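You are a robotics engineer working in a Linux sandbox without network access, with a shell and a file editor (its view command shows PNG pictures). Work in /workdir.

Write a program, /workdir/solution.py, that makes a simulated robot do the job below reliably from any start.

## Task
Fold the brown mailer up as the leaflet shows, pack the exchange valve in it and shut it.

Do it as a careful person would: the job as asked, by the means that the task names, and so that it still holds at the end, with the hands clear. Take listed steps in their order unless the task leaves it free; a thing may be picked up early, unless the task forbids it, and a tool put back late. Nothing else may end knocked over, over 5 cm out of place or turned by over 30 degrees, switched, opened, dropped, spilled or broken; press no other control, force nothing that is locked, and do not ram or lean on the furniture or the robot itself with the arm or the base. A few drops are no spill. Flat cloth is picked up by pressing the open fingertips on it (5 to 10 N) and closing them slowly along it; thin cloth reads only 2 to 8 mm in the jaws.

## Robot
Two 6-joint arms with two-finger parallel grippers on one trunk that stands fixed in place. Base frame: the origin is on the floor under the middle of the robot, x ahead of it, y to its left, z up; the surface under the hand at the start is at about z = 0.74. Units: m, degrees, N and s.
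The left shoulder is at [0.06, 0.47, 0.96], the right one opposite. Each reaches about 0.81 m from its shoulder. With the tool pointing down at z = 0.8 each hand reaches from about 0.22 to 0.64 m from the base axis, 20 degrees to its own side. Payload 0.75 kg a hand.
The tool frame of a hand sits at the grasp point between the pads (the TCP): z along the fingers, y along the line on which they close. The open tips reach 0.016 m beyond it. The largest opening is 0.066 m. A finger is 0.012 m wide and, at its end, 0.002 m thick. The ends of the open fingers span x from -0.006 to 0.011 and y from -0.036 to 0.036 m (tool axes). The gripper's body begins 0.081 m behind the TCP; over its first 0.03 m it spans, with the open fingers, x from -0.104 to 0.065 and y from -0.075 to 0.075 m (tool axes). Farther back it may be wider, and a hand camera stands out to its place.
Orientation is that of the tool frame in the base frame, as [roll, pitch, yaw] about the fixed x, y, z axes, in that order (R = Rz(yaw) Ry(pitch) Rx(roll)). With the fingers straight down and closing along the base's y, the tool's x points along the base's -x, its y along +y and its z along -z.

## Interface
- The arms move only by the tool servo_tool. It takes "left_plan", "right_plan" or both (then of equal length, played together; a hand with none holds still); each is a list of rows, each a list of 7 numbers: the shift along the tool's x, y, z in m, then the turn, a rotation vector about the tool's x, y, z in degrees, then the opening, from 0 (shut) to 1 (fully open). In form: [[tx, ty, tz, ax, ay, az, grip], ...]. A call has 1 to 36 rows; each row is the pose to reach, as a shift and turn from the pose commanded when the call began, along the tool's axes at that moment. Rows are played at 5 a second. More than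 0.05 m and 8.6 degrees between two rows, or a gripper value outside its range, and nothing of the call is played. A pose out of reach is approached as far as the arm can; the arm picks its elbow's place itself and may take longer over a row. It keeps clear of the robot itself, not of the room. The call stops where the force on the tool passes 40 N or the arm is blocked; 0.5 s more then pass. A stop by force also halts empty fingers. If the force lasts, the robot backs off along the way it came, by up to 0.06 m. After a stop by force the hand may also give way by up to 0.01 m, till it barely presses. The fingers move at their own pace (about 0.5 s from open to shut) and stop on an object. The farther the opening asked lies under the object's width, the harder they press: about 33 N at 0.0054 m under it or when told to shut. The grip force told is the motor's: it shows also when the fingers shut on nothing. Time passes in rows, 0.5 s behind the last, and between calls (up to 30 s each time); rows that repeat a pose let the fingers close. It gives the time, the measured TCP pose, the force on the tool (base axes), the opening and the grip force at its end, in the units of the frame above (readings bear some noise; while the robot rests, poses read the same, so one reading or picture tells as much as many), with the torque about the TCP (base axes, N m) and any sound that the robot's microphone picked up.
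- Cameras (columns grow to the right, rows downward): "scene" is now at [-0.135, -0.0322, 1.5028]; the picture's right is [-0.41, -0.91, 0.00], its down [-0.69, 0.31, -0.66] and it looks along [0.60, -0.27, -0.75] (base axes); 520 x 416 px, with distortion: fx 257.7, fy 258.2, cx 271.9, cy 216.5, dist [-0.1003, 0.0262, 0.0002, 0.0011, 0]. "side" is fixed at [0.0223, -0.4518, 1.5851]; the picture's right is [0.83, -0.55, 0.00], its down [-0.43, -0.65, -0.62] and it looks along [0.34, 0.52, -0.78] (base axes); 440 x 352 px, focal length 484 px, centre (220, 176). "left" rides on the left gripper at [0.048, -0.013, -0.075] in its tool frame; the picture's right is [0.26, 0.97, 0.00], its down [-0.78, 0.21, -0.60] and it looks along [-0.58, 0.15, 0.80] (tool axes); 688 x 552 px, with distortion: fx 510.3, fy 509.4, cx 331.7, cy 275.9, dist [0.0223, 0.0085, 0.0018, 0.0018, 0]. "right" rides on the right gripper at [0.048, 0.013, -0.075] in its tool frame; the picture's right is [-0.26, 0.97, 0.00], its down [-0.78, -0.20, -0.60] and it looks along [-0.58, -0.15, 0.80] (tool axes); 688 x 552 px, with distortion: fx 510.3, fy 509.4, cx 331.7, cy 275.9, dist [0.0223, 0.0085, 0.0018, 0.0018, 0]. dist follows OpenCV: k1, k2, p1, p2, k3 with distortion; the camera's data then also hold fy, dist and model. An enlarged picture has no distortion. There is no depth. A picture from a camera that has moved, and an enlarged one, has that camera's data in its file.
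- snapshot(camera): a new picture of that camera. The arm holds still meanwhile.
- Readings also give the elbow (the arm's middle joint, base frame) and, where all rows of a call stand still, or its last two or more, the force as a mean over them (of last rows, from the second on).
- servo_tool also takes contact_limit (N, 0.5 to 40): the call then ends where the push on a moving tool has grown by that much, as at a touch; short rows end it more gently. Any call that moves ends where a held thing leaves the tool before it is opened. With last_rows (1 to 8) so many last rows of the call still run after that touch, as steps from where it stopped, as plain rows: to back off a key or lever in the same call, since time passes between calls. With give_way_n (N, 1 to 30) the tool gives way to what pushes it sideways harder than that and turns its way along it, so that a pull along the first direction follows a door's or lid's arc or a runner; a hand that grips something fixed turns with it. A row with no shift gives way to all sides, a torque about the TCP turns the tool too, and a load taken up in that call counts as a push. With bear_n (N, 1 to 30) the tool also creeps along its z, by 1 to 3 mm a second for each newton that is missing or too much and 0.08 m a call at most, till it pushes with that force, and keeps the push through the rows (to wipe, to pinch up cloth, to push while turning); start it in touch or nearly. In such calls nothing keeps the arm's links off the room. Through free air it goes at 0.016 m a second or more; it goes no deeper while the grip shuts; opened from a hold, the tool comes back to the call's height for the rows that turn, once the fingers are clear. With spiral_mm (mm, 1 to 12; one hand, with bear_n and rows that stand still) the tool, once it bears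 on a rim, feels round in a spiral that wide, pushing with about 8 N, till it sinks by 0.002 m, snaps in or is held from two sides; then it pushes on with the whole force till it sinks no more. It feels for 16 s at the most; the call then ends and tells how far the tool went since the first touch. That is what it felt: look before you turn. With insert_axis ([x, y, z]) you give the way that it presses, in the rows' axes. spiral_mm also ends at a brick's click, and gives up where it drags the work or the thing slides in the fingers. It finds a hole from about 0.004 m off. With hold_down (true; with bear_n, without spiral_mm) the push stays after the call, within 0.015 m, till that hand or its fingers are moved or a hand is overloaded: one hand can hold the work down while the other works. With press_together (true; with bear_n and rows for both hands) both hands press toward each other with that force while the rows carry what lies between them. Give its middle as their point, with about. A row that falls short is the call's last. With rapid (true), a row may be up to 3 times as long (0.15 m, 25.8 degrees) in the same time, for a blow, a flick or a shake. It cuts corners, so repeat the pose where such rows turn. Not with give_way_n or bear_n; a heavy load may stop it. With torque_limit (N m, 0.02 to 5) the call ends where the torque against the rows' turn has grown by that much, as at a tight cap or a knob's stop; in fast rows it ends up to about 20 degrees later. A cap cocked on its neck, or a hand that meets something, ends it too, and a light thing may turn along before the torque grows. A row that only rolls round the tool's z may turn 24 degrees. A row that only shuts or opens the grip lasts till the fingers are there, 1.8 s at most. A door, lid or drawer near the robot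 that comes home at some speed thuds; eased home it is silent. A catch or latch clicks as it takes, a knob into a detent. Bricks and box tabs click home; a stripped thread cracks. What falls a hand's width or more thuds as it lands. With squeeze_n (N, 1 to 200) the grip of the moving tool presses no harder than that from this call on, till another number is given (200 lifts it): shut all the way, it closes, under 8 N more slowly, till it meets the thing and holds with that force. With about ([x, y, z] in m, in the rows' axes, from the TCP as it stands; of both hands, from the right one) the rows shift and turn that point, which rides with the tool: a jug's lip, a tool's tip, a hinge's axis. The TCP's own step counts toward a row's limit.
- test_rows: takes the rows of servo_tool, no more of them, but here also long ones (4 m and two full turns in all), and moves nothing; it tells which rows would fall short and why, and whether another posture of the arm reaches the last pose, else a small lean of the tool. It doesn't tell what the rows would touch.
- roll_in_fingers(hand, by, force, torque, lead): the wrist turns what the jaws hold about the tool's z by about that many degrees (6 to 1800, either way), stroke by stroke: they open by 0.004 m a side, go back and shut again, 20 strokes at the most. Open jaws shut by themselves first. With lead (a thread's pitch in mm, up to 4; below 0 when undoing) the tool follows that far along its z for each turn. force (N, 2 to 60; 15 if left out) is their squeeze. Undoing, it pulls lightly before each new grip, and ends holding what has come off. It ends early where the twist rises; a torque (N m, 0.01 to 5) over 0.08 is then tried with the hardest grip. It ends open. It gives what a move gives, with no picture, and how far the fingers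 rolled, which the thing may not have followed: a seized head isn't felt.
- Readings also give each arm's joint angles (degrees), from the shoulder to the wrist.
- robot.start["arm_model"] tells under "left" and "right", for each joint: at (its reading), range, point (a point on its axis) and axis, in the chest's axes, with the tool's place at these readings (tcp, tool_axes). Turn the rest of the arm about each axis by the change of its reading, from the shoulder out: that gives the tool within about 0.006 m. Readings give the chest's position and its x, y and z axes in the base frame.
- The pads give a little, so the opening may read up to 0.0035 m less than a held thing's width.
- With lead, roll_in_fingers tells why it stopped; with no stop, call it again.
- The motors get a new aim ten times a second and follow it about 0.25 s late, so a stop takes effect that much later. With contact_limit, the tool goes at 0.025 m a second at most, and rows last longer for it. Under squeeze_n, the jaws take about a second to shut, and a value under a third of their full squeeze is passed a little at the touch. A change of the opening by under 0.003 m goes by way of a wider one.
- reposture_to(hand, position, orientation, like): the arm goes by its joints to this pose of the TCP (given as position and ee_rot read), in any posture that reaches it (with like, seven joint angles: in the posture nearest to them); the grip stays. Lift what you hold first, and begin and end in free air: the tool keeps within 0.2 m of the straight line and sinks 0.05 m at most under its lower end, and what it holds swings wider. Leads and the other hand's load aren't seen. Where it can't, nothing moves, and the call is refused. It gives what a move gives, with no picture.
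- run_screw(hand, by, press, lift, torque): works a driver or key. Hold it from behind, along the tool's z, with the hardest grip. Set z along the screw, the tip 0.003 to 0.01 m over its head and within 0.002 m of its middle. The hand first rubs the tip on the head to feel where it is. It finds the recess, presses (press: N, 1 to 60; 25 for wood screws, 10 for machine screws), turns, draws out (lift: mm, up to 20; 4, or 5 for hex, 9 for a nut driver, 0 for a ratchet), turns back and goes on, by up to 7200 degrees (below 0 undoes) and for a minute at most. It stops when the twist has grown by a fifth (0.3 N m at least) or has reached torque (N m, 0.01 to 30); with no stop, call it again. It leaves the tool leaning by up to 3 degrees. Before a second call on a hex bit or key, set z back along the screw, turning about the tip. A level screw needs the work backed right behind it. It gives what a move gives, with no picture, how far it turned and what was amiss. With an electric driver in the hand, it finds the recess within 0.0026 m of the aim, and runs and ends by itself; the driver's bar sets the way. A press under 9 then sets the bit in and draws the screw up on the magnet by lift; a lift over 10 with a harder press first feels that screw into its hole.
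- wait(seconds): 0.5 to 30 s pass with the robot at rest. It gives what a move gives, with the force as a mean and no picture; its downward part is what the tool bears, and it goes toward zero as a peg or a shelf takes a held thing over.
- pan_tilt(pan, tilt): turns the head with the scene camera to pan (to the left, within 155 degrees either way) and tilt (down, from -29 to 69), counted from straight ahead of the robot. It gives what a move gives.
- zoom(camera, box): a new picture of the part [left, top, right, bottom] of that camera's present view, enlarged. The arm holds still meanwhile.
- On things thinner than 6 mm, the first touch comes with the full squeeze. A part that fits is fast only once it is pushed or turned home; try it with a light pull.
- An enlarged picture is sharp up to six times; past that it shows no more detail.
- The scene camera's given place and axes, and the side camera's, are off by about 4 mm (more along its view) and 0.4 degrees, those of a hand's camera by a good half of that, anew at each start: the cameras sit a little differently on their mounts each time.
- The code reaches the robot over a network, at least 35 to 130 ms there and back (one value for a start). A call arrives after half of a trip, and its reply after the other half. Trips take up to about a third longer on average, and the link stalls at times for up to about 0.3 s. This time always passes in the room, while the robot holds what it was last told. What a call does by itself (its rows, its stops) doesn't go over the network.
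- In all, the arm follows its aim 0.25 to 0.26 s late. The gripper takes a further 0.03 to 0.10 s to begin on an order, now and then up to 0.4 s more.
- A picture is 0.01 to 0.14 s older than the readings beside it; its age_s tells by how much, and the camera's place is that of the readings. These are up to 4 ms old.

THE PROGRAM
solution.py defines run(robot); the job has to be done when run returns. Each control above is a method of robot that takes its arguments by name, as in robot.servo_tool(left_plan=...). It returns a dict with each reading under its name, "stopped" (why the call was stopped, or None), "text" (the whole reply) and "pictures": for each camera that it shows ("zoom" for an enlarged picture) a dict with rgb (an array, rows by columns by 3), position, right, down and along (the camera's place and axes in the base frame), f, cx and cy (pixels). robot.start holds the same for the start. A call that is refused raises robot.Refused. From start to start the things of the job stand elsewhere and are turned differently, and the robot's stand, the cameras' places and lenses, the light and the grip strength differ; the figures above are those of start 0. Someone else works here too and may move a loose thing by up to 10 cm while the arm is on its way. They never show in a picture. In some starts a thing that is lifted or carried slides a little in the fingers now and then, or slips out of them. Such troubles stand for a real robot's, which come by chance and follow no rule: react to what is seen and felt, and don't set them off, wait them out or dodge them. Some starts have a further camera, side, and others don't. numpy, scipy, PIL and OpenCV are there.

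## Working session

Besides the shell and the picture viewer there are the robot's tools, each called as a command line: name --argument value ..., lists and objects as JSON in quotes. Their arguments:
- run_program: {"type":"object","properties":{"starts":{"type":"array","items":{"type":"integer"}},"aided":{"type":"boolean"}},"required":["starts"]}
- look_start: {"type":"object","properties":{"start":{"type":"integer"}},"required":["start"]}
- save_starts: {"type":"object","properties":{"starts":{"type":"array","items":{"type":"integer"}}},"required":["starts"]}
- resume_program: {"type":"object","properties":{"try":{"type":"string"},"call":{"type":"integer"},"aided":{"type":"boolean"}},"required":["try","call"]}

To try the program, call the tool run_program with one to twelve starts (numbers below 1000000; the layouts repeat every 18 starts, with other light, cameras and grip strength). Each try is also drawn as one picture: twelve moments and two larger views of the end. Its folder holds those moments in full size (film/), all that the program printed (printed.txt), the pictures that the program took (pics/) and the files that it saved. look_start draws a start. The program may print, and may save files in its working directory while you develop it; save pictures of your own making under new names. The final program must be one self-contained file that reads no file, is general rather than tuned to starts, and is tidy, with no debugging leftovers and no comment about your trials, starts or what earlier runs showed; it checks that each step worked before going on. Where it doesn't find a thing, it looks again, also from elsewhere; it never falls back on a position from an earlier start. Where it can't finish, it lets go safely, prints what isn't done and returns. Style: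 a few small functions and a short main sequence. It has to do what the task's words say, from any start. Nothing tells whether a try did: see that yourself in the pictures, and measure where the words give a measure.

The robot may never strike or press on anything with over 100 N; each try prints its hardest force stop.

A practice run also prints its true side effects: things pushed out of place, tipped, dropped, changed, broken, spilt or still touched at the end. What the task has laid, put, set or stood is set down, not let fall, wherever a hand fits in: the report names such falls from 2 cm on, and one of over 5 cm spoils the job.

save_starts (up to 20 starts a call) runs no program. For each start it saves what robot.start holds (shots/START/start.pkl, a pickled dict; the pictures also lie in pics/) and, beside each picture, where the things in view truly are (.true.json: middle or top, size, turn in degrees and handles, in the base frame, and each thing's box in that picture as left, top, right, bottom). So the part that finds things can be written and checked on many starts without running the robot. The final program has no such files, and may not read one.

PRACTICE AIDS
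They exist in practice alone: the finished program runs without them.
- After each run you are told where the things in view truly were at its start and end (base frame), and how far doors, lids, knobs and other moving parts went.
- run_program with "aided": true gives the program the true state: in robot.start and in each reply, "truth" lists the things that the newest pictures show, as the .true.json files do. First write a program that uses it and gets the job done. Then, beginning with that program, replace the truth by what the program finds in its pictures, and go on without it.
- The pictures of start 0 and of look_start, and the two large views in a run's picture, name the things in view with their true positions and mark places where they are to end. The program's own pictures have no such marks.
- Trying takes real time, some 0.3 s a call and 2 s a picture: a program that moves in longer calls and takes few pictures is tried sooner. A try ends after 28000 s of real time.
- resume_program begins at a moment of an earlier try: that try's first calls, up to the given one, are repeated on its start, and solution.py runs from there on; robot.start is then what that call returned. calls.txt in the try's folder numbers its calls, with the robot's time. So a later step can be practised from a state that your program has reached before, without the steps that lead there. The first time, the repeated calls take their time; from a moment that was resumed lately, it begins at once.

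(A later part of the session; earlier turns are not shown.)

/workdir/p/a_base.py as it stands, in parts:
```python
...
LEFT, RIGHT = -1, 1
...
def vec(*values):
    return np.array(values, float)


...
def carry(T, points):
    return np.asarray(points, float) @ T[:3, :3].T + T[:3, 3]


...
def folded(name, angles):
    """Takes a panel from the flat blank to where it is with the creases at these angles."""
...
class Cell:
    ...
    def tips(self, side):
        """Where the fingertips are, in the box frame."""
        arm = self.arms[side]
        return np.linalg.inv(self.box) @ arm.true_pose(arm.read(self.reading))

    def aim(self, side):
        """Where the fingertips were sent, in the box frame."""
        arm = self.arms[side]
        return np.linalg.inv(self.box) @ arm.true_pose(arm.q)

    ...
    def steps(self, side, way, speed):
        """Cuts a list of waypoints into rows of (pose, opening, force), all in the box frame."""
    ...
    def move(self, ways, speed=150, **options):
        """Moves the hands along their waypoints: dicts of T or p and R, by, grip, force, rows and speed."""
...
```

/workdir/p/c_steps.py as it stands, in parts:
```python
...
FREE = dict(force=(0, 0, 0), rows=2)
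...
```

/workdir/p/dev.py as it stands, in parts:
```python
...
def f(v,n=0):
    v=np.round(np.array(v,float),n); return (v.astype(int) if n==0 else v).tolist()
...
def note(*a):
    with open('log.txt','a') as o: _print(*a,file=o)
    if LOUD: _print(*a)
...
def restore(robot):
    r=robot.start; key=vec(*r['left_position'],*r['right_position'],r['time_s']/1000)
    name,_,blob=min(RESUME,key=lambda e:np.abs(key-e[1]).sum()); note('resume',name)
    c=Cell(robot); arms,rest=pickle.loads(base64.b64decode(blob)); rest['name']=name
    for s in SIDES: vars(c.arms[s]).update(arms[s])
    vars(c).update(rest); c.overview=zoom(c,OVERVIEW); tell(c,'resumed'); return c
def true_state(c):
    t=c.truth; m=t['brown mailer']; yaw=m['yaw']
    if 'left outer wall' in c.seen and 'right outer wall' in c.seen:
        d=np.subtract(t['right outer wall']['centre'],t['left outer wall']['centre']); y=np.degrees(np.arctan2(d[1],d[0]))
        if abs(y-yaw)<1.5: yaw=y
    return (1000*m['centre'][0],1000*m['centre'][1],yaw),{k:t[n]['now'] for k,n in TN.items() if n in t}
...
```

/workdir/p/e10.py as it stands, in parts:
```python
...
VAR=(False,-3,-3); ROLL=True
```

```bash
cd /workdir && cat > p/e11.py <<'P'


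def pry(c,angles,push,lift,every):
    wing, spot = ('wing', LEFT), vec(-136, 188, 0)
    off=c.aim(LEFT)[:3,3]-spot
    way=[dict(force=(push, 0, 0), rows=2)]
    for a in angles:
        T = folded(wing, {wing: a})
        way.append(dict(p=carry(T, spot) + off, force=T[:3, :3] @ (push, 0, np.interp(a, (0, 15, 25, 45), lift))))
    rows=c.steps(LEFT,way+[dict(rows=3)],150)
    for i in range(0,len(rows),every):
        c.move({LEFT:[dict(T=T,grip=g,force=F,speed=1e4) for T,g,F in rows[i:i+every]]})
        a=true_state(c)[1]; e=carry(folded(wing,a),spot)
        note(i+every,'w%.1f lid%.1f back%.1f'%(a[wing],a['lid'],a['back']),'edge',f(e,1),'tip',f(c.tips(LEFT)[:3,3]-off,1),'aim',f(c.aim(LEFT)[:3,3]-off,1),'F',f(c.box[:3,:3].T@c.reading['left_force']))
    c.move({LEFT: [FREE, dict(by=vec(-30, 0, 25), speed=80)]}); note('rest',true_state(c)[1][wing])
def run(robot):
    c=restore(robot); pry(c,*VAR)
P
cp p/e11.py p/e10.py; echo "VAR=(range(3,40,3),13,(1.3,4.3,4.3,2.4),2)" >> p/e10.py; ./mk p/e10.py 074_start53 73
```

```text
(no output)
```

resume_program --try "074_start53" --call 73 --aided true

```text
start 53: the program ran to its end; ended at 126 s after 11 calls; force stops 0; side effects: mailer lid is still touched; picture: runs/080_start53/film.png
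truly, at the start (base frame, m): brown mailer middle [0.281, 0.025, 0.741], turned -84.0 degrees; exchange valve middle [0.452, -0.28, 0.763], turned -82.0 degrees; brown mailer inside top [0.285, 0.026, 0.743], turned -84.0 degrees; brown mailer back wall middle [0.369, 0.034, 0.741], turned to -0.0 degrees (shut 90.0, open 0.0); brown mailer left back ear middle [0.355, 0.155, 0.741], turned to 0.0 degrees (shut 90.0, open 0.0); brown mailer lid middle [0.454, 0.043, 0.741], turned to -0.0 degrees (shut 90.0, open 0.0); brown mailer left outer wall middle [0.268, 0.152, 0.741], turned to -0.0 degrees (shut 90.0, open 0.0); brown mailer left lid wing middle [0.444, 0.151, 0.741], turned to 0.0 degrees (shut 90.0, open 0.0); brown mailer left wall top middle [0.264, 0.184, 0.741], turned to 0.0 degrees (shut 90.0, open 0.0); brown mailer right back ear middle [0.38, -0.086, 0.741], turned to 0.0 degrees (shut 90.0, open 0.0); brown mailer front wall middle [0.194, 0.016, 0.741], turned to 0.0 degrees (shut 90.0, open 0.0); brown mailer left inner wall middle [0.261, 0.216, 0.741], turned to 0.0 degrees (shut 90.0, open 0.0); brown mailer right lid wing middle [0.467, -0.064, 0.741], turned to 0.0 degrees (shut 90.0, open 0.0); brown mailer right outer wall middle [0.294, -0.102, 0.741], turned to -0.0 degrees (shut 90.0, open 0.0); brown mailer left front ear middle [0.182, 0.137, 0.741], turned to -0.0 degrees (shut 90.0, open 0.0); brown mailer tuck flap middle [0.537, 0.052, 0.741], turned to -0.0 degrees (shut 90.0, open 0.0)
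truly, at the end (base frame, m): brown mailer middle [0.314, 0.002, 0.742], turned -90.0 degrees; exchange valve middle [0.581, -0.293, 0.763], turned -90.0 degrees; brown mailer inside top [0.318, 0.002, 0.743], turned -90.0 degrees; brown mailer lid middle [0.488, 0.003, 0.741], turned to 0.0 degrees (shut 90.0, open 0.0); brown mailer tuck flap middle [0.571, 0.004, 0.741], turned to 0.1 degrees (shut 90.0, open 0.0); brown mailer left lid wing middle [0.489, 0.112, 0.742], turned to 2.6 degrees (shut 90.0, open 0.0); brown mailer back wall middle [0.402, 0.003, 0.741], turned to -0.0 degrees (shut 90.0, open 0.0); brown mailer right lid wing middle [0.49, -0.105, 0.741], turned to 0.1 degrees (shut 90.0, open 0.0); brown mailer left back ear middle [0.4, 0.124, 0.742], turned to 0.1 degrees (shut 90.0, open 0.0); brown mailer right back ear middle [0.401, -0.118, 0.742], turned to 0.0 degrees (shut 90.0, open 0.0); brown mailer left outer wall middle [0.313, 0.13, 0.742], turned to 0.0 degrees (shut 90.0, open 0.0); brown mailer left wall top middle [0.313, 0.162, 0.742], turned to -0.0 degrees (shut 90.0, open 0.0); brown mailer left inner wall middle [0.312, 0.194, 0.742], turned to -0.0 degrees (shut 90.0, open 0.0); leaflet middle [0.706, 0.099, 0.873], turned -90.0 degrees; brown mailer right outer wall middle [0.315, -0.125, 0.742], turned to 0.0 degrees (shut 90.0, open 0.0); brown mailer right wall top middle [0.315, -0.158, 0.742], turned to -0.1 degrees (shut 90.0, open 0.0)
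truly, parts that move: brown mailer back wall turns from 90 (shut) to 0 (open) degrees: -0 at the start, -0 to -0 on the way, -0 at the end; brown mailer left back ear turns from 90 (shut) to 0 (open) degrees: 0 at the start, 0 to 0.1 on the way, 0.1 at the end; brown mailer lid turns from 90 (shut) to 0 (open) degrees: -0 at the start, -0 to -0 on the way, 0 at the end; brown mailer left outer wall turns from 90 (shut) to 0 (open) degrees: -0 at the start, -0 to -0 on the way, 0 at the end; brown mailer left lid wing turns from 90 (shut) to 0 (open) degrees: 0 at the start, 0 to 18.3 on the way, 2.6 at the end; brown mailer left wall top turns from 90 (shut) to 0 (open) degrees: 0 at the start, 0 to 0 on the way, -0 at the end; brown mailer right back ear turns from 90 (shut) to 0 (open) degrees: 0 at the start, 0 to 0 on the way, 0 at the end; brown mailer front wall turns from 90 (shut) to 0 (open) degrees: 0 at the start, 0 to 0.1 on the way, 0.1 at the end
```

```bash
cd /workdir; cut -c1-170 runs/080*/log.txt | tail -n +3
```

```text
2 w0.1 lid0.0 back-0.0 edge [-136.0, 188.0, 0.1] tip [-134.9, 187.1, 0.4] aim [-136.0, 188.0, 0.0] F [-14, -5, 2]
4 w3.9 lid0.0 back-0.0 edge [-136.0, 188.0, 3.3] tip [-135.1, 187.6, 3.9] aim [-135.9, 188.0, 5.1] F [-11, -1, -1]
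6 w12.0 lid0.0 back-0.0 edge [-135.2, 188.0, 10.2] tip [-133.9, 188.1, 10.7] aim [-135.2, 188.0, 10.2] F [-11, -1, -2]
8 w18.3 lid0.0 back-0.0 edge [-134.0, 188.0, 15.4] tip [-132.8, 188.4, 16.2] aim [-134.1, 188.0, 15.2] F [-11, -1, -2]
10 w2.6 lid0.0 back-0.0 edge [-136.0, 188.0, 2.2] tip [-96.0, 167.5, 27.2] aim [-132.4, 188.0, 20.0] F [-1, 1, 0]
12 w2.6 lid0.0 back-0.0 edge [-136.0, 188.0, 2.2] tip [-96.2, 166.9, 28.8] aim [-130.2, 188.0, 24.6] F [0, -1, -2]
14 w2.6 lid0.0 back-0.0 edge [-136.0, 188.0, 2.2] tip [-96.1, 167.7, 30.6] aim [-127.6, 188.0, 29.0] F [1, 2, -2]
16 w2.6 lid0.0 back-0.0 edge [-136.0, 188.0, 2.2] tip [-97.9, 168.3, 32.1] aim [-126.1, 188.0, 31.0] F [1, 1, -2]
18 w2.6 lid0.0 back-0.0 edge [-136.0, 188.0, 2.2] tip [-97.8, 168.4, 32.3] aim [-126.1, 188.0, 31.0] F [1, 1, -2]
rest 2.6
```

```bash
cd /workdir && sed -i 's/    way=\[dict(force=(push, 0, 0), rows=2)\]/    c.move({LEFT:[dict(force=(push,0,-5),rows=3)],RIGHT:[dict(force=(-.65*push,0,-19),rows=3)]}); tell(c,"p",SIDES); way=[dict(force=(push, 0, 0), rows=2)]/' p/e11.py && cp p/e11.py p/e10.py; echo "VAR=(range(3,46,3),19,(1.3,4.3,4.3,2.4),2)" >> p/e10.py; ./mk p/e10.py 074_start53 73
```

```text
(no output)
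```

resume_program --try "074_start53" --call 73 --aided true

```text
start 53: the program ran to its end; ended at 129 s after 13 calls; force stops 0; side effects: none; picture: runs/081_start53/film.png
truly, at the start (base frame, m): brown mailer middle [0.281, 0.025, 0.741], turned -84.0 degrees; exchange valve middle [0.452, -0.28, 0.763], turned -82.0 degrees; brown mailer inside top [0.285, 0.026, 0.743], turned -84.0 degrees; brown mailer back wall middle [0.369, 0.034, 0.741], turned to -0.0 degrees (shut 90.0, open 0.0); brown mailer left back ear middle [0.355, 0.155, 0.741], turned to 0.0 degrees (shut 90.0, open 0.0); brown mailer lid middle [0.454, 0.043, 0.741], turned to -0.0 degrees (shut 90.0, open 0.0); brown mailer left outer wall middle [0.268, 0.152, 0.741], turned to -0.0 degrees (shut 90.0, open 0.0); brown mailer left lid wing middle [0.444, 0.151, 0.741], turned to 0.0 degrees (shut 90.0, open 0.0); brown mailer left wall top middle [0.264, 0.184, 0.741], turned to 0.0 degrees (shut 90.0, open 0.0); brown mailer right back ear middle [0.38, -0.086, 0.741], turned to 0.0 degrees (shut 90.0, open 0.0); brown mailer front wall middle [0.194, 0.016, 0.741], turned to 0.0 degrees (shut 90.0, open 0.0); brown mailer left inner wall middle [0.261, 0.216, 0.741], turned to 0.0 degrees (shut 90.0, open 0.0); brown mailer right lid wing middle [0.467, -0.064, 0.741], turned to 0.0 degrees (shut 90.0, open 0.0); brown mailer right outer wall middle [0.294, -0.102, 0.741], turned to -0.0 degrees (shut 90.0, open 0.0); brown mailer left front ear middle [0.182, 0.137, 0.741], turned to -0.0 degrees (shut 90.0, open 0.0); brown mailer tuck flap middle [0.537, 0.052, 0.741], turned to -0.0 degrees (shut 90.0, open 0.0)
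truly, at the end (base frame, m): brown mailer middle [0.312, 0.001, 0.742], turned -90.0 degrees; exchange valve middle [0.581, -0.293, 0.763], turned -90.0 degrees; brown mailer inside top [0.316, 0.001, 0.743], turned -90.0 degrees; brown mailer lid middle [0.486, 0.002, 0.742], turned to 0.1 degrees (shut 90.0, open 0.0); brown mailer tuck flap middle [0.569, 0.002, 0.742], turned to 0.1 degrees (shut 90.0, open 0.0); brown mailer left lid wing middle [0.487, 0.11, 0.742], turned to 0.3 degrees (shut 90.0, open 0.0); brown mailer back wall middle [0.4, 0.002, 0.742], turned to -0.0 degrees (shut 90.0, open 0.0); brown mailer right lid wing middle [0.488, -0.106, 0.742], turned to 0.3 degrees (shut 90.0, open 0.0); brown mailer left back ear middle [0.398, 0.123, 0.742], turned to 0.1 degrees (shut 90.0, open 0.0); brown mailer right back ear middle [0.399, -0.119, 0.742], turned to 0.0 degrees (shut 90.0, open 0.0); brown mailer left outer wall middle [0.311, 0.129, 0.742], turned to 0.0 degrees (shut 90.0, open 0.0); brown mailer left wall top middle [0.311, 0.161, 0.742], turned to 0.0 degrees (shut 90.0, open 0.0); brown mailer left inner wall middle [0.311, 0.193, 0.742], turned to 0.0 degrees (shut 90.0, open 0.0); leaflet middle [0.706, 0.099, 0.873], turned -90.0 degrees; brown mailer right outer wall middle [0.312, -0.126, 0.742], turned to 0.0 degrees (shut 90.0, open 0.0); brown mailer right wall top middle [0.312, -0.158, 0.742], turned to -0.0 degrees (shut 90.0, open 0.0)
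truly, parts that move: brown mailer back wall turns from 90 (shut) to 0 (open) degrees: -0 at the start, -0 to -0 on the way, -0 at the end; brown mailer left back ear turns from 90 (shut) to 0 (open) degrees: 0 at the start, 0 to 0.1 on the way, 0.1 at the end; brown mailer lid turns from 90 (shut) to 0 (open) degrees: -0 at the start, -0 to 0.1 on the way, 0.1 at the end; brown mailer left outer wall turns from 90 (shut) to 0 (open) degrees: -0 at the start, -0 to -0 on the way, 0 at the end; brown mailer left lid wing turns from 90 (shut) to 0 (open) degrees: 0 at the start, 0 to 4.3 on the way, 0.3 at the end; brown mailer left wall top turns from 90 (shut) to 0 (open) degrees: 0 at the start, 0 to 0 on the way, 0 at the end; brown mailer right back ear turns from 90 (shut) to 0 (open) degrees: 0 at the start, 0 to 0 on the way, 0 at the end; brown mailer front wall turns from 90 (shut) to 0 (open) degrees: 0 at the start, 0 to 0 on the way, 0 at the end
```

```bash
cd /workdir; cut -c1-170 runs/081*/log.txt | tail -n +3
```

```text
75 p off[-0.8,-0.4,0.3]  |l err[1,-1,1] F[-18,-4,7] w42.3 |r err[0,2,-1] F[9,0,20] w0.0
2 w0.1 lid0.0 back-0.0 edge [-136.0, 188.0, 0.1] tip [-134.2, 187.3, 0.7] aim [-136.0, 188.0, 0.0] F [-17, -3, 4]
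4 w4.3 lid0.0 back-0.0 edge [-136.0, 188.0, 3.7] tip [-133.8, 187.9, 4.5] aim [-135.9, 188.0, 5.1] F [-16, 0, -2]
6 w0.0 lid0.0 back-0.0 edge [-136.0, 188.0, 0.0] tip [-104.3, 175.1, 20.1] aim [-135.2, 188.0, 10.2] F [0, 2, -3]
8 w0.3 lid0.1 back-0.0 edge [-136.0, 188.0, 0.4] tip [-91.1, 161.7, 21.6] aim [-134.1, 188.0, 15.2] F [1, 1, -1]
10 w0.3 lid0.1 back-0.0 edge [-136.0, 188.0, 0.4] tip [-92.0, 159.7, 21.9] aim [-132.4, 188.0, 20.0] F [-1, -1, -1]
12 w0.3 lid0.1 back-0.0 edge [-136.0, 188.0, 0.4] tip [-94.2, 159.2, 21.4] aim [-130.2, 188.0, 24.6] F [-1, -1, 0]
14 w0.3 lid0.1 back-0.0 edge [-136.0, 188.0, 0.4] tip [-94.9, 159.2, 22.9] aim [-127.6, 188.0, 29.0] F [-1, -1, 0]
16 w0.3 lid0.1 back-0.0 edge [-136.0, 188.0, 0.4] tip [-95.1, 160.2, 26.8] aim [-124.5, 188.0, 33.0] F [-3, -4, 0]
18 w0.3 lid0.1 back-0.0 edge [-136.0, 188.0, 0.4] tip [-96.0, 160.5, 25.0] aim [-122.8, 188.0, 34.9] F [-4, -4, 1]
20 w0.3 lid0.1 back-0.0 edge [-136.0, 188.0, 0.4] tip [-95.9, 160.6, 25.0] aim [-122.8, 188.0, 34.9] F [-2, -4, 1]
rest 0.3
```

```bash
cd /workdir && cp p/e11.py p/e10.py; echo "VAR=(range(3,46,3),9,(1.3,4.3,4.3,2.4),2)" >> p/e10.py; ./mk p/e10.py 074_start53 73
```

```text
(no output)
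```

resume_program --try "074_start53" --call 73 --aided true

```text
start 53: the program ran to its end; ended at 129 s after 13 calls; force stops 0; side effects: mailer lid is still touched; picture: runs/082_start53/film.png
truly, at the start (base frame, m): brown mailer middle [0.281, 0.025, 0.741], turned -84.0 degrees; exchange valve middle [0.452, -0.28, 0.763], turned -82.0 degrees; brown mailer inside top [0.285, 0.026, 0.743], turned -84.0 degrees; brown mailer back wall middle [0.369, 0.034, 0.741], turned to -0.0 degrees (shut 90.0, open 0.0); brown mailer left back ear middle [0.355, 0.155, 0.741], turned to 0.0 degrees (shut 90.0, open 0.0); brown mailer lid middle [0.454, 0.043, 0.741], turned to -0.0 degrees (shut 90.0, open 0.0); brown mailer left outer wall middle [0.268, 0.152, 0.741], turned to -0.0 degrees (shut 90.0, open 0.0); brown mailer left lid wing middle [0.444, 0.151, 0.741], turned to 0.0 degrees (shut 90.0, open 0.0); brown mailer left wall top middle [0.264, 0.184, 0.741], turned to 0.0 degrees (shut 90.0, open 0.0); brown mailer right back ear middle [0.38, -0.086, 0.741], turned to 0.0 degrees (shut 90.0, open 0.0); brown mailer front wall middle [0.194, 0.016, 0.741], turned to 0.0 degrees (shut 90.0, open 0.0); brown mailer left inner wall middle [0.261, 0.216, 0.741], turned to 0.0 degrees (shut 90.0, open 0.0); brown mailer right lid wing middle [0.467, -0.064, 0.741], turned to 0.0 degrees (shut 90.0, open 0.0); brown mailer right outer wall middle [0.294, -0.102, 0.741], turned to -0.0 degrees (shut 90.0, open 0.0); brown mailer left front ear middle [0.182, 0.137, 0.741], turned to -0.0 degrees (shut 90.0, open 0.0); brown mailer tuck flap middle [0.537, 0.052, 0.741], turned to -0.0 degrees (shut 90.0, open 0.0)
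truly, at the end (base frame, m): brown mailer middle [0.313, 0.001, 0.742], turned -89.0 degrees; exchange valve middle [0.581, -0.293, 0.763], turned -90.0 degrees; brown mailer inside top [0.317, 0.001, 0.743], turned -89.0 degrees; brown mailer lid middle [0.488, 0.002, 0.741], turned to 0.0 degrees (shut 90.0, open 0.0); brown mailer tuck flap middle [0.571, 0.003, 0.741], turned to 0.1 degrees (shut 90.0, open 0.0); brown mailer left lid wing middle [0.488, 0.111, 0.742], turned to 0.8 degrees (shut 90.0, open 0.0); brown mailer back wall middle [0.402, 0.002, 0.741], turned to -0.0 degrees (shut 90.0, open 0.0); brown mailer right lid wing middle [0.49, -0.106, 0.741], turned to 0.1 degrees (shut 90.0, open 0.0); brown mailer left back ear middle [0.399, 0.123, 0.742], turned to 0.1 degrees (shut 90.0, open 0.0); brown mailer right back ear middle [0.401, -0.12, 0.742], turned to 0.0 degrees (shut 90.0, open 0.0); brown mailer left outer wall middle [0.312, 0.128, 0.742], turned to 0.0 degrees (shut 90.0, open 0.0); brown mailer left wall top middle [0.312, 0.161, 0.742], turned to -0.0 degrees (shut 90.0, open 0.0); leaflet middle [0.706, 0.099, 0.873], turned -90.0 degrees; brown mailer left inner wall middle [0.312, 0.192, 0.742], turned to -0.0 degrees (shut 90.0, open 0.0); brown mailer right outer wall middle [0.315, -0.127, 0.742], turned to 0.0 degrees (shut 90.0, open 0.0); brown mailer right wall top middle [0.315, -0.159, 0.742], turned to -0.1 degrees (shut 90.0, open 0.0)
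truly, parts that move: brown mailer back wall turns from 90 (shut) to 0 (open) degrees: -0 at the start, -0 to -0 on the way, -0 at the end; brown mailer left back ear turns from 90 (shut) to 0 (open) degrees: 0 at the start, 0 to 0.1 on the way, 0.1 at the end; brown mailer lid turns from 90 (shut) to 0 (open) degrees: -0 at the start, -0 to -0 on the way, 0 at the end; brown mailer left outer wall turns from 90 (shut) to 0 (open) degrees: -0 at the start, -0 to -0 on the way, 0 at the end; brown mailer left lid wing turns from 90 (shut) to 0 (open) degrees: 0 at the start, 0 to 6.3 on the way, 0.8 at the end; brown mailer left wall top turns from 90 (shut) to 0 (open) degrees: 0 at the start, 0 to 0 on the way, -0 at the end; brown mailer right back ear turns from 90 (shut) to 0 (open) degrees: 0 at the start, 0 to 0 on the way, 0 at the end; brown mailer front wall turns from 90 (shut) to 0 (open) degrees: 0 at the start, 0 to 0 on the way, 0 at the end
```

```bash
cd /workdir; cut -c1-170 runs/082*/log.txt | tail -n +3 | sed 's/lid[^ ]* back[^ ]* //'
```

```text
75 p off[-0.8,-0.4,0.3]  |l err[1,-1,0] F[-12,-5,7] w41.8 |r err[0,2,0] F[6,1,21] w0.0
2 w0.1 edge [-136.0, 188.0, 0.1] tip [-135.2, 187.3, -0.0] aim [-136.0, 188.0, 0.0] F [-10, -4, 6]
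4 w6.3 edge [-135.9, 188.0, 5.4] tip [-135.0, 188.6, 5.7] aim [-135.9, 188.0, 5.1] F [-8, 1, -3]
6 w0.8 edge [-136.0, 188.0, 0.7] tip [-107.4, 174.8, 18.8] aim [-135.2, 188.0, 10.2] F [2, 0, -2]
8 w0.8 edge [-136.0, 188.0, 0.7] tip [-105.9, 175.6, 24.5] aim [-134.1, 188.0, 15.2] F [2, 2, -3]
10 w0.8 edge [-136.0, 188.0, 0.7] tip [-106.2, 175.1, 28.5] aim [-132.4, 188.0, 20.0] F [0, 0, -2]
12 w0.8 edge [-136.0, 188.0, 0.7] tip [-106.4, 174.9, 30.3] aim [-130.2, 188.0, 24.6] F [-1, 0, -2]
14 w0.8 edge [-136.0, 188.0, 0.7] tip [-106.3, 175.0, 32.1] aim [-127.6, 188.0, 29.0] F [0, 0, -3]
16 w0.8 edge [-136.0, 188.0, 0.7] tip [-106.3, 175.2, 34.1] aim [-124.5, 188.0, 33.0] F [-1, -1, -2]
18 w0.8 edge [-136.0, 188.0, 0.7] tip [-105.0, 176.5, 37.8] aim [-122.8, 188.0, 34.9] F [-2, -2, -1]
20 w0.8 edge [-136.0, 188.0, 0.7] tip [-104.9, 176.5, 37.9] aim [-122.8, 188.0, 34.9] F [-2, -2, 0]
rest 0.8
```

```bash
cd /workdir && sed -i 's/force=T\[:3, :3\] @ (push, 0,/force=T[:3, :3] @ (np.interp(a,(6,20),(push,push+MORE)), 0,/' p/e11.py; cp p/e11.py p/e10.py; echo "MORE=3.5; VAR=(range(3,46,3),13,(1.3,4.3,4.3,2.4),2)" >> p/e10.py; ./mk p/e10.py 074_start53 73
```

```text
(no output)
```

resume_program --try "074_start53" --call 73 --aided true

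```text
start 53: the program ran to its end; ended at 128 s after 13 calls; force stops 0; side effects: mailer lid is still touched; picture: runs/083_start53/film.png
truly, at the start (base frame, m): brown mailer middle [0.281, 0.025, 0.741], turned -84.0 degrees; exchange valve middle [0.452, -0.28, 0.763], turned -82.0 degrees; brown mailer inside top [0.285, 0.026, 0.743], turned -84.0 degrees; brown mailer back wall middle [0.369, 0.034, 0.741], turned to -0.0 degrees (shut 90.0, open 0.0); brown mailer left back ear middle [0.355, 0.155, 0.741], turned to 0.0 degrees (shut 90.0, open 0.0); brown mailer lid middle [0.454, 0.043, 0.741], turned to -0.0 degrees (shut 90.0, open 0.0); brown mailer left outer wall middle [0.268, 0.152, 0.741], turned to -0.0 degrees (shut 90.0, open 0.0); brown mailer left lid wing middle [0.444, 0.151, 0.741], turned to 0.0 degrees (shut 90.0, open 0.0); brown mailer left wall top middle [0.264, 0.184, 0.741], turned to 0.0 degrees (shut 90.0, open 0.0); brown mailer right back ear middle [0.38, -0.086, 0.741], turned to 0.0 degrees (shut 90.0, open 0.0); brown mailer front wall middle [0.194, 0.016, 0.741], turned to 0.0 degrees (shut 90.0, open 0.0); brown mailer left inner wall middle [0.261, 0.216, 0.741], turned to 0.0 degrees (shut 90.0, open 0.0); brown mailer right lid wing middle [0.467, -0.064, 0.741], turned to 0.0 degrees (shut 90.0, open 0.0); brown mailer right outer wall middle [0.294, -0.102, 0.741], turned to -0.0 degrees (shut 90.0, open 0.0); brown mailer left front ear middle [0.182, 0.137, 0.741], turned to -0.0 degrees (shut 90.0, open 0.0); brown mailer tuck flap middle [0.537, 0.052, 0.741], turned to -0.0 degrees (shut 90.0, open 0.0)
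truly, at the end (base frame, m): brown mailer middle [0.313, 0.001, 0.742], turned -90.0 degrees; exchange valve middle [0.581, -0.293, 0.763], turned -90.0 degrees; brown mailer inside top [0.317, 0.001, 0.743], turned -90.0 degrees; brown mailer lid middle [0.488, 0.002, 0.741], turned to 0.0 degrees (shut 90.0, open 0.0); brown mailer tuck flap middle [0.571, 0.003, 0.741], turned to 0.1 degrees (shut 90.0, open 0.0); brown mailer left lid wing middle [0.488, 0.111, 0.742], turned to 0.3 degrees (shut 90.0, open 0.0); brown mailer back wall middle [0.402, 0.002, 0.741], turned to -0.0 degrees (shut 90.0, open 0.0); brown mailer right lid wing middle [0.49, -0.106, 0.741], turned to 0.1 degrees (shut 90.0, open 0.0); brown mailer left back ear middle [0.399, 0.123, 0.742], turned to 0.1 degrees (shut 90.0, open 0.0); brown mailer right back ear middle [0.401, -0.119, 0.742], turned to 0.0 degrees (shut 90.0, open 0.0); brown mailer left outer wall middle [0.312, 0.128, 0.742], turned to 0.0 degrees (shut 90.0, open 0.0); brown mailer left wall top middle [0.312, 0.161, 0.742], turned to -0.0 degrees (shut 90.0, open 0.0); leaflet middle [0.706, 0.099, 0.873], turned -90.0 degrees; brown mailer left inner wall middle [0.312, 0.193, 0.742], turned to -0.0 degrees (shut 90.0, open 0.0); brown mailer right outer wall middle [0.315, -0.127, 0.742], turned to 0.0 degrees (shut 90.0, open 0.0); brown mailer right wall top middle [0.315, -0.159, 0.742], turned to -0.1 degrees (shut 90.0, open 0.0)
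truly, parts that move: brown mailer back wall turns from 90 (shut) to 0 (open) degrees: -0 at the start, -0 to -0 on the way, -0 at the end; brown mailer left back ear turns from 90 (shut) to 0 (open) degrees: 0 at the start, 0 to 0.1 on the way, 0.1 at the end; brown mailer lid turns from 90 (shut) to 0 (open) degrees: -0 at the start, -0 to -0 on the way, 0 at the end; brown mailer left outer wall turns from 90 (shut) to 0 (open) degrees: -0 at the start, -0 to -0 on the way, 0 at the end; brown mailer left lid wing turns from 90 (shut) to 0 (open) degrees: 0 at the start, 0 to 3.9 on the way, 0.3 at the end; brown mailer left wall top turns from 90 (shut) to 0 (open) degrees: 0 at the start, 0 to 0 on the way, -0 at the end; brown mailer right back ear turns from 90 (shut) to 0 (open) degrees: 0 at the start, 0 to 0 on the way, 0 at the end; brown mailer front wall turns from 90 (shut) to 0 (open) degrees: 0 at the start, 0 to 0 on the way, 0 at the end
```

```bash
cd /workdir; cut -c1-170 runs/083*/log.txt | tail -n +3 | sed 's/lid[^ ]* back[^ ]* //'
```

```text
75 p off[-0.8,-0.4,0.3]  |l err[1,-1,0] F[-13,-7,8] w41.5 |r err[0,2,-1] F[7,-2,20] w0.0
2 w0.1 edge [-136.0, 188.0, 0.1] tip [-134.9, 187.3, 0.6] aim [-136.0, 188.0, 0.0] F [-15, -6, 3]
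4 w3.9 edge [-136.0, 188.0, 3.3] tip [-134.7, 187.3, 4.1] aim [-135.9, 188.0, 5.1] F [-12, -2, -2]
6 w0.3 edge [-136.0, 188.0, 0.3] tip [-103.4, 173.0, 20.2] aim [-135.2, 188.0, 10.2] F [2, 0, -1]
8 w0.3 edge [-136.0, 188.0, 0.3] tip [-94.5, 166.0, 23.7] aim [-134.1, 188.0, 15.2] F [1, -1, -2]
10 w0.3 edge [-136.0, 188.0, 0.3] tip [-92.6, 165.7, 27.0] aim [-132.4, 188.0, 20.0] F [1, 3, -2]
12 w0.3 edge [-136.0, 188.0, 0.3] tip [-93.9, 164.6, 27.5] aim [-130.2, 188.0, 24.6] F [-1, -1, -3]
14 w0.3 edge [-136.0, 188.0, 0.3] tip [-94.6, 164.4, 28.7] aim [-127.6, 188.0, 29.0] F [-1, -1, -2]
16 w0.3 edge [-136.0, 188.0, 0.3] tip [-96.4, 165.5, 32.6] aim [-124.5, 188.0, 33.0] F [-4, -3, -2]
18 w0.3 edge [-136.0, 188.0, 0.3] tip [-96.8, 165.7, 32.9] aim [-122.8, 188.0, 34.9] F [-4, -3, -2]
20 w0.3 edge [-136.0, 188.0, 0.3] tip [-96.8, 165.7, 32.9] aim [-122.8, 188.0, 34.9] F [-4, -3, -1]
rest 0.3
```

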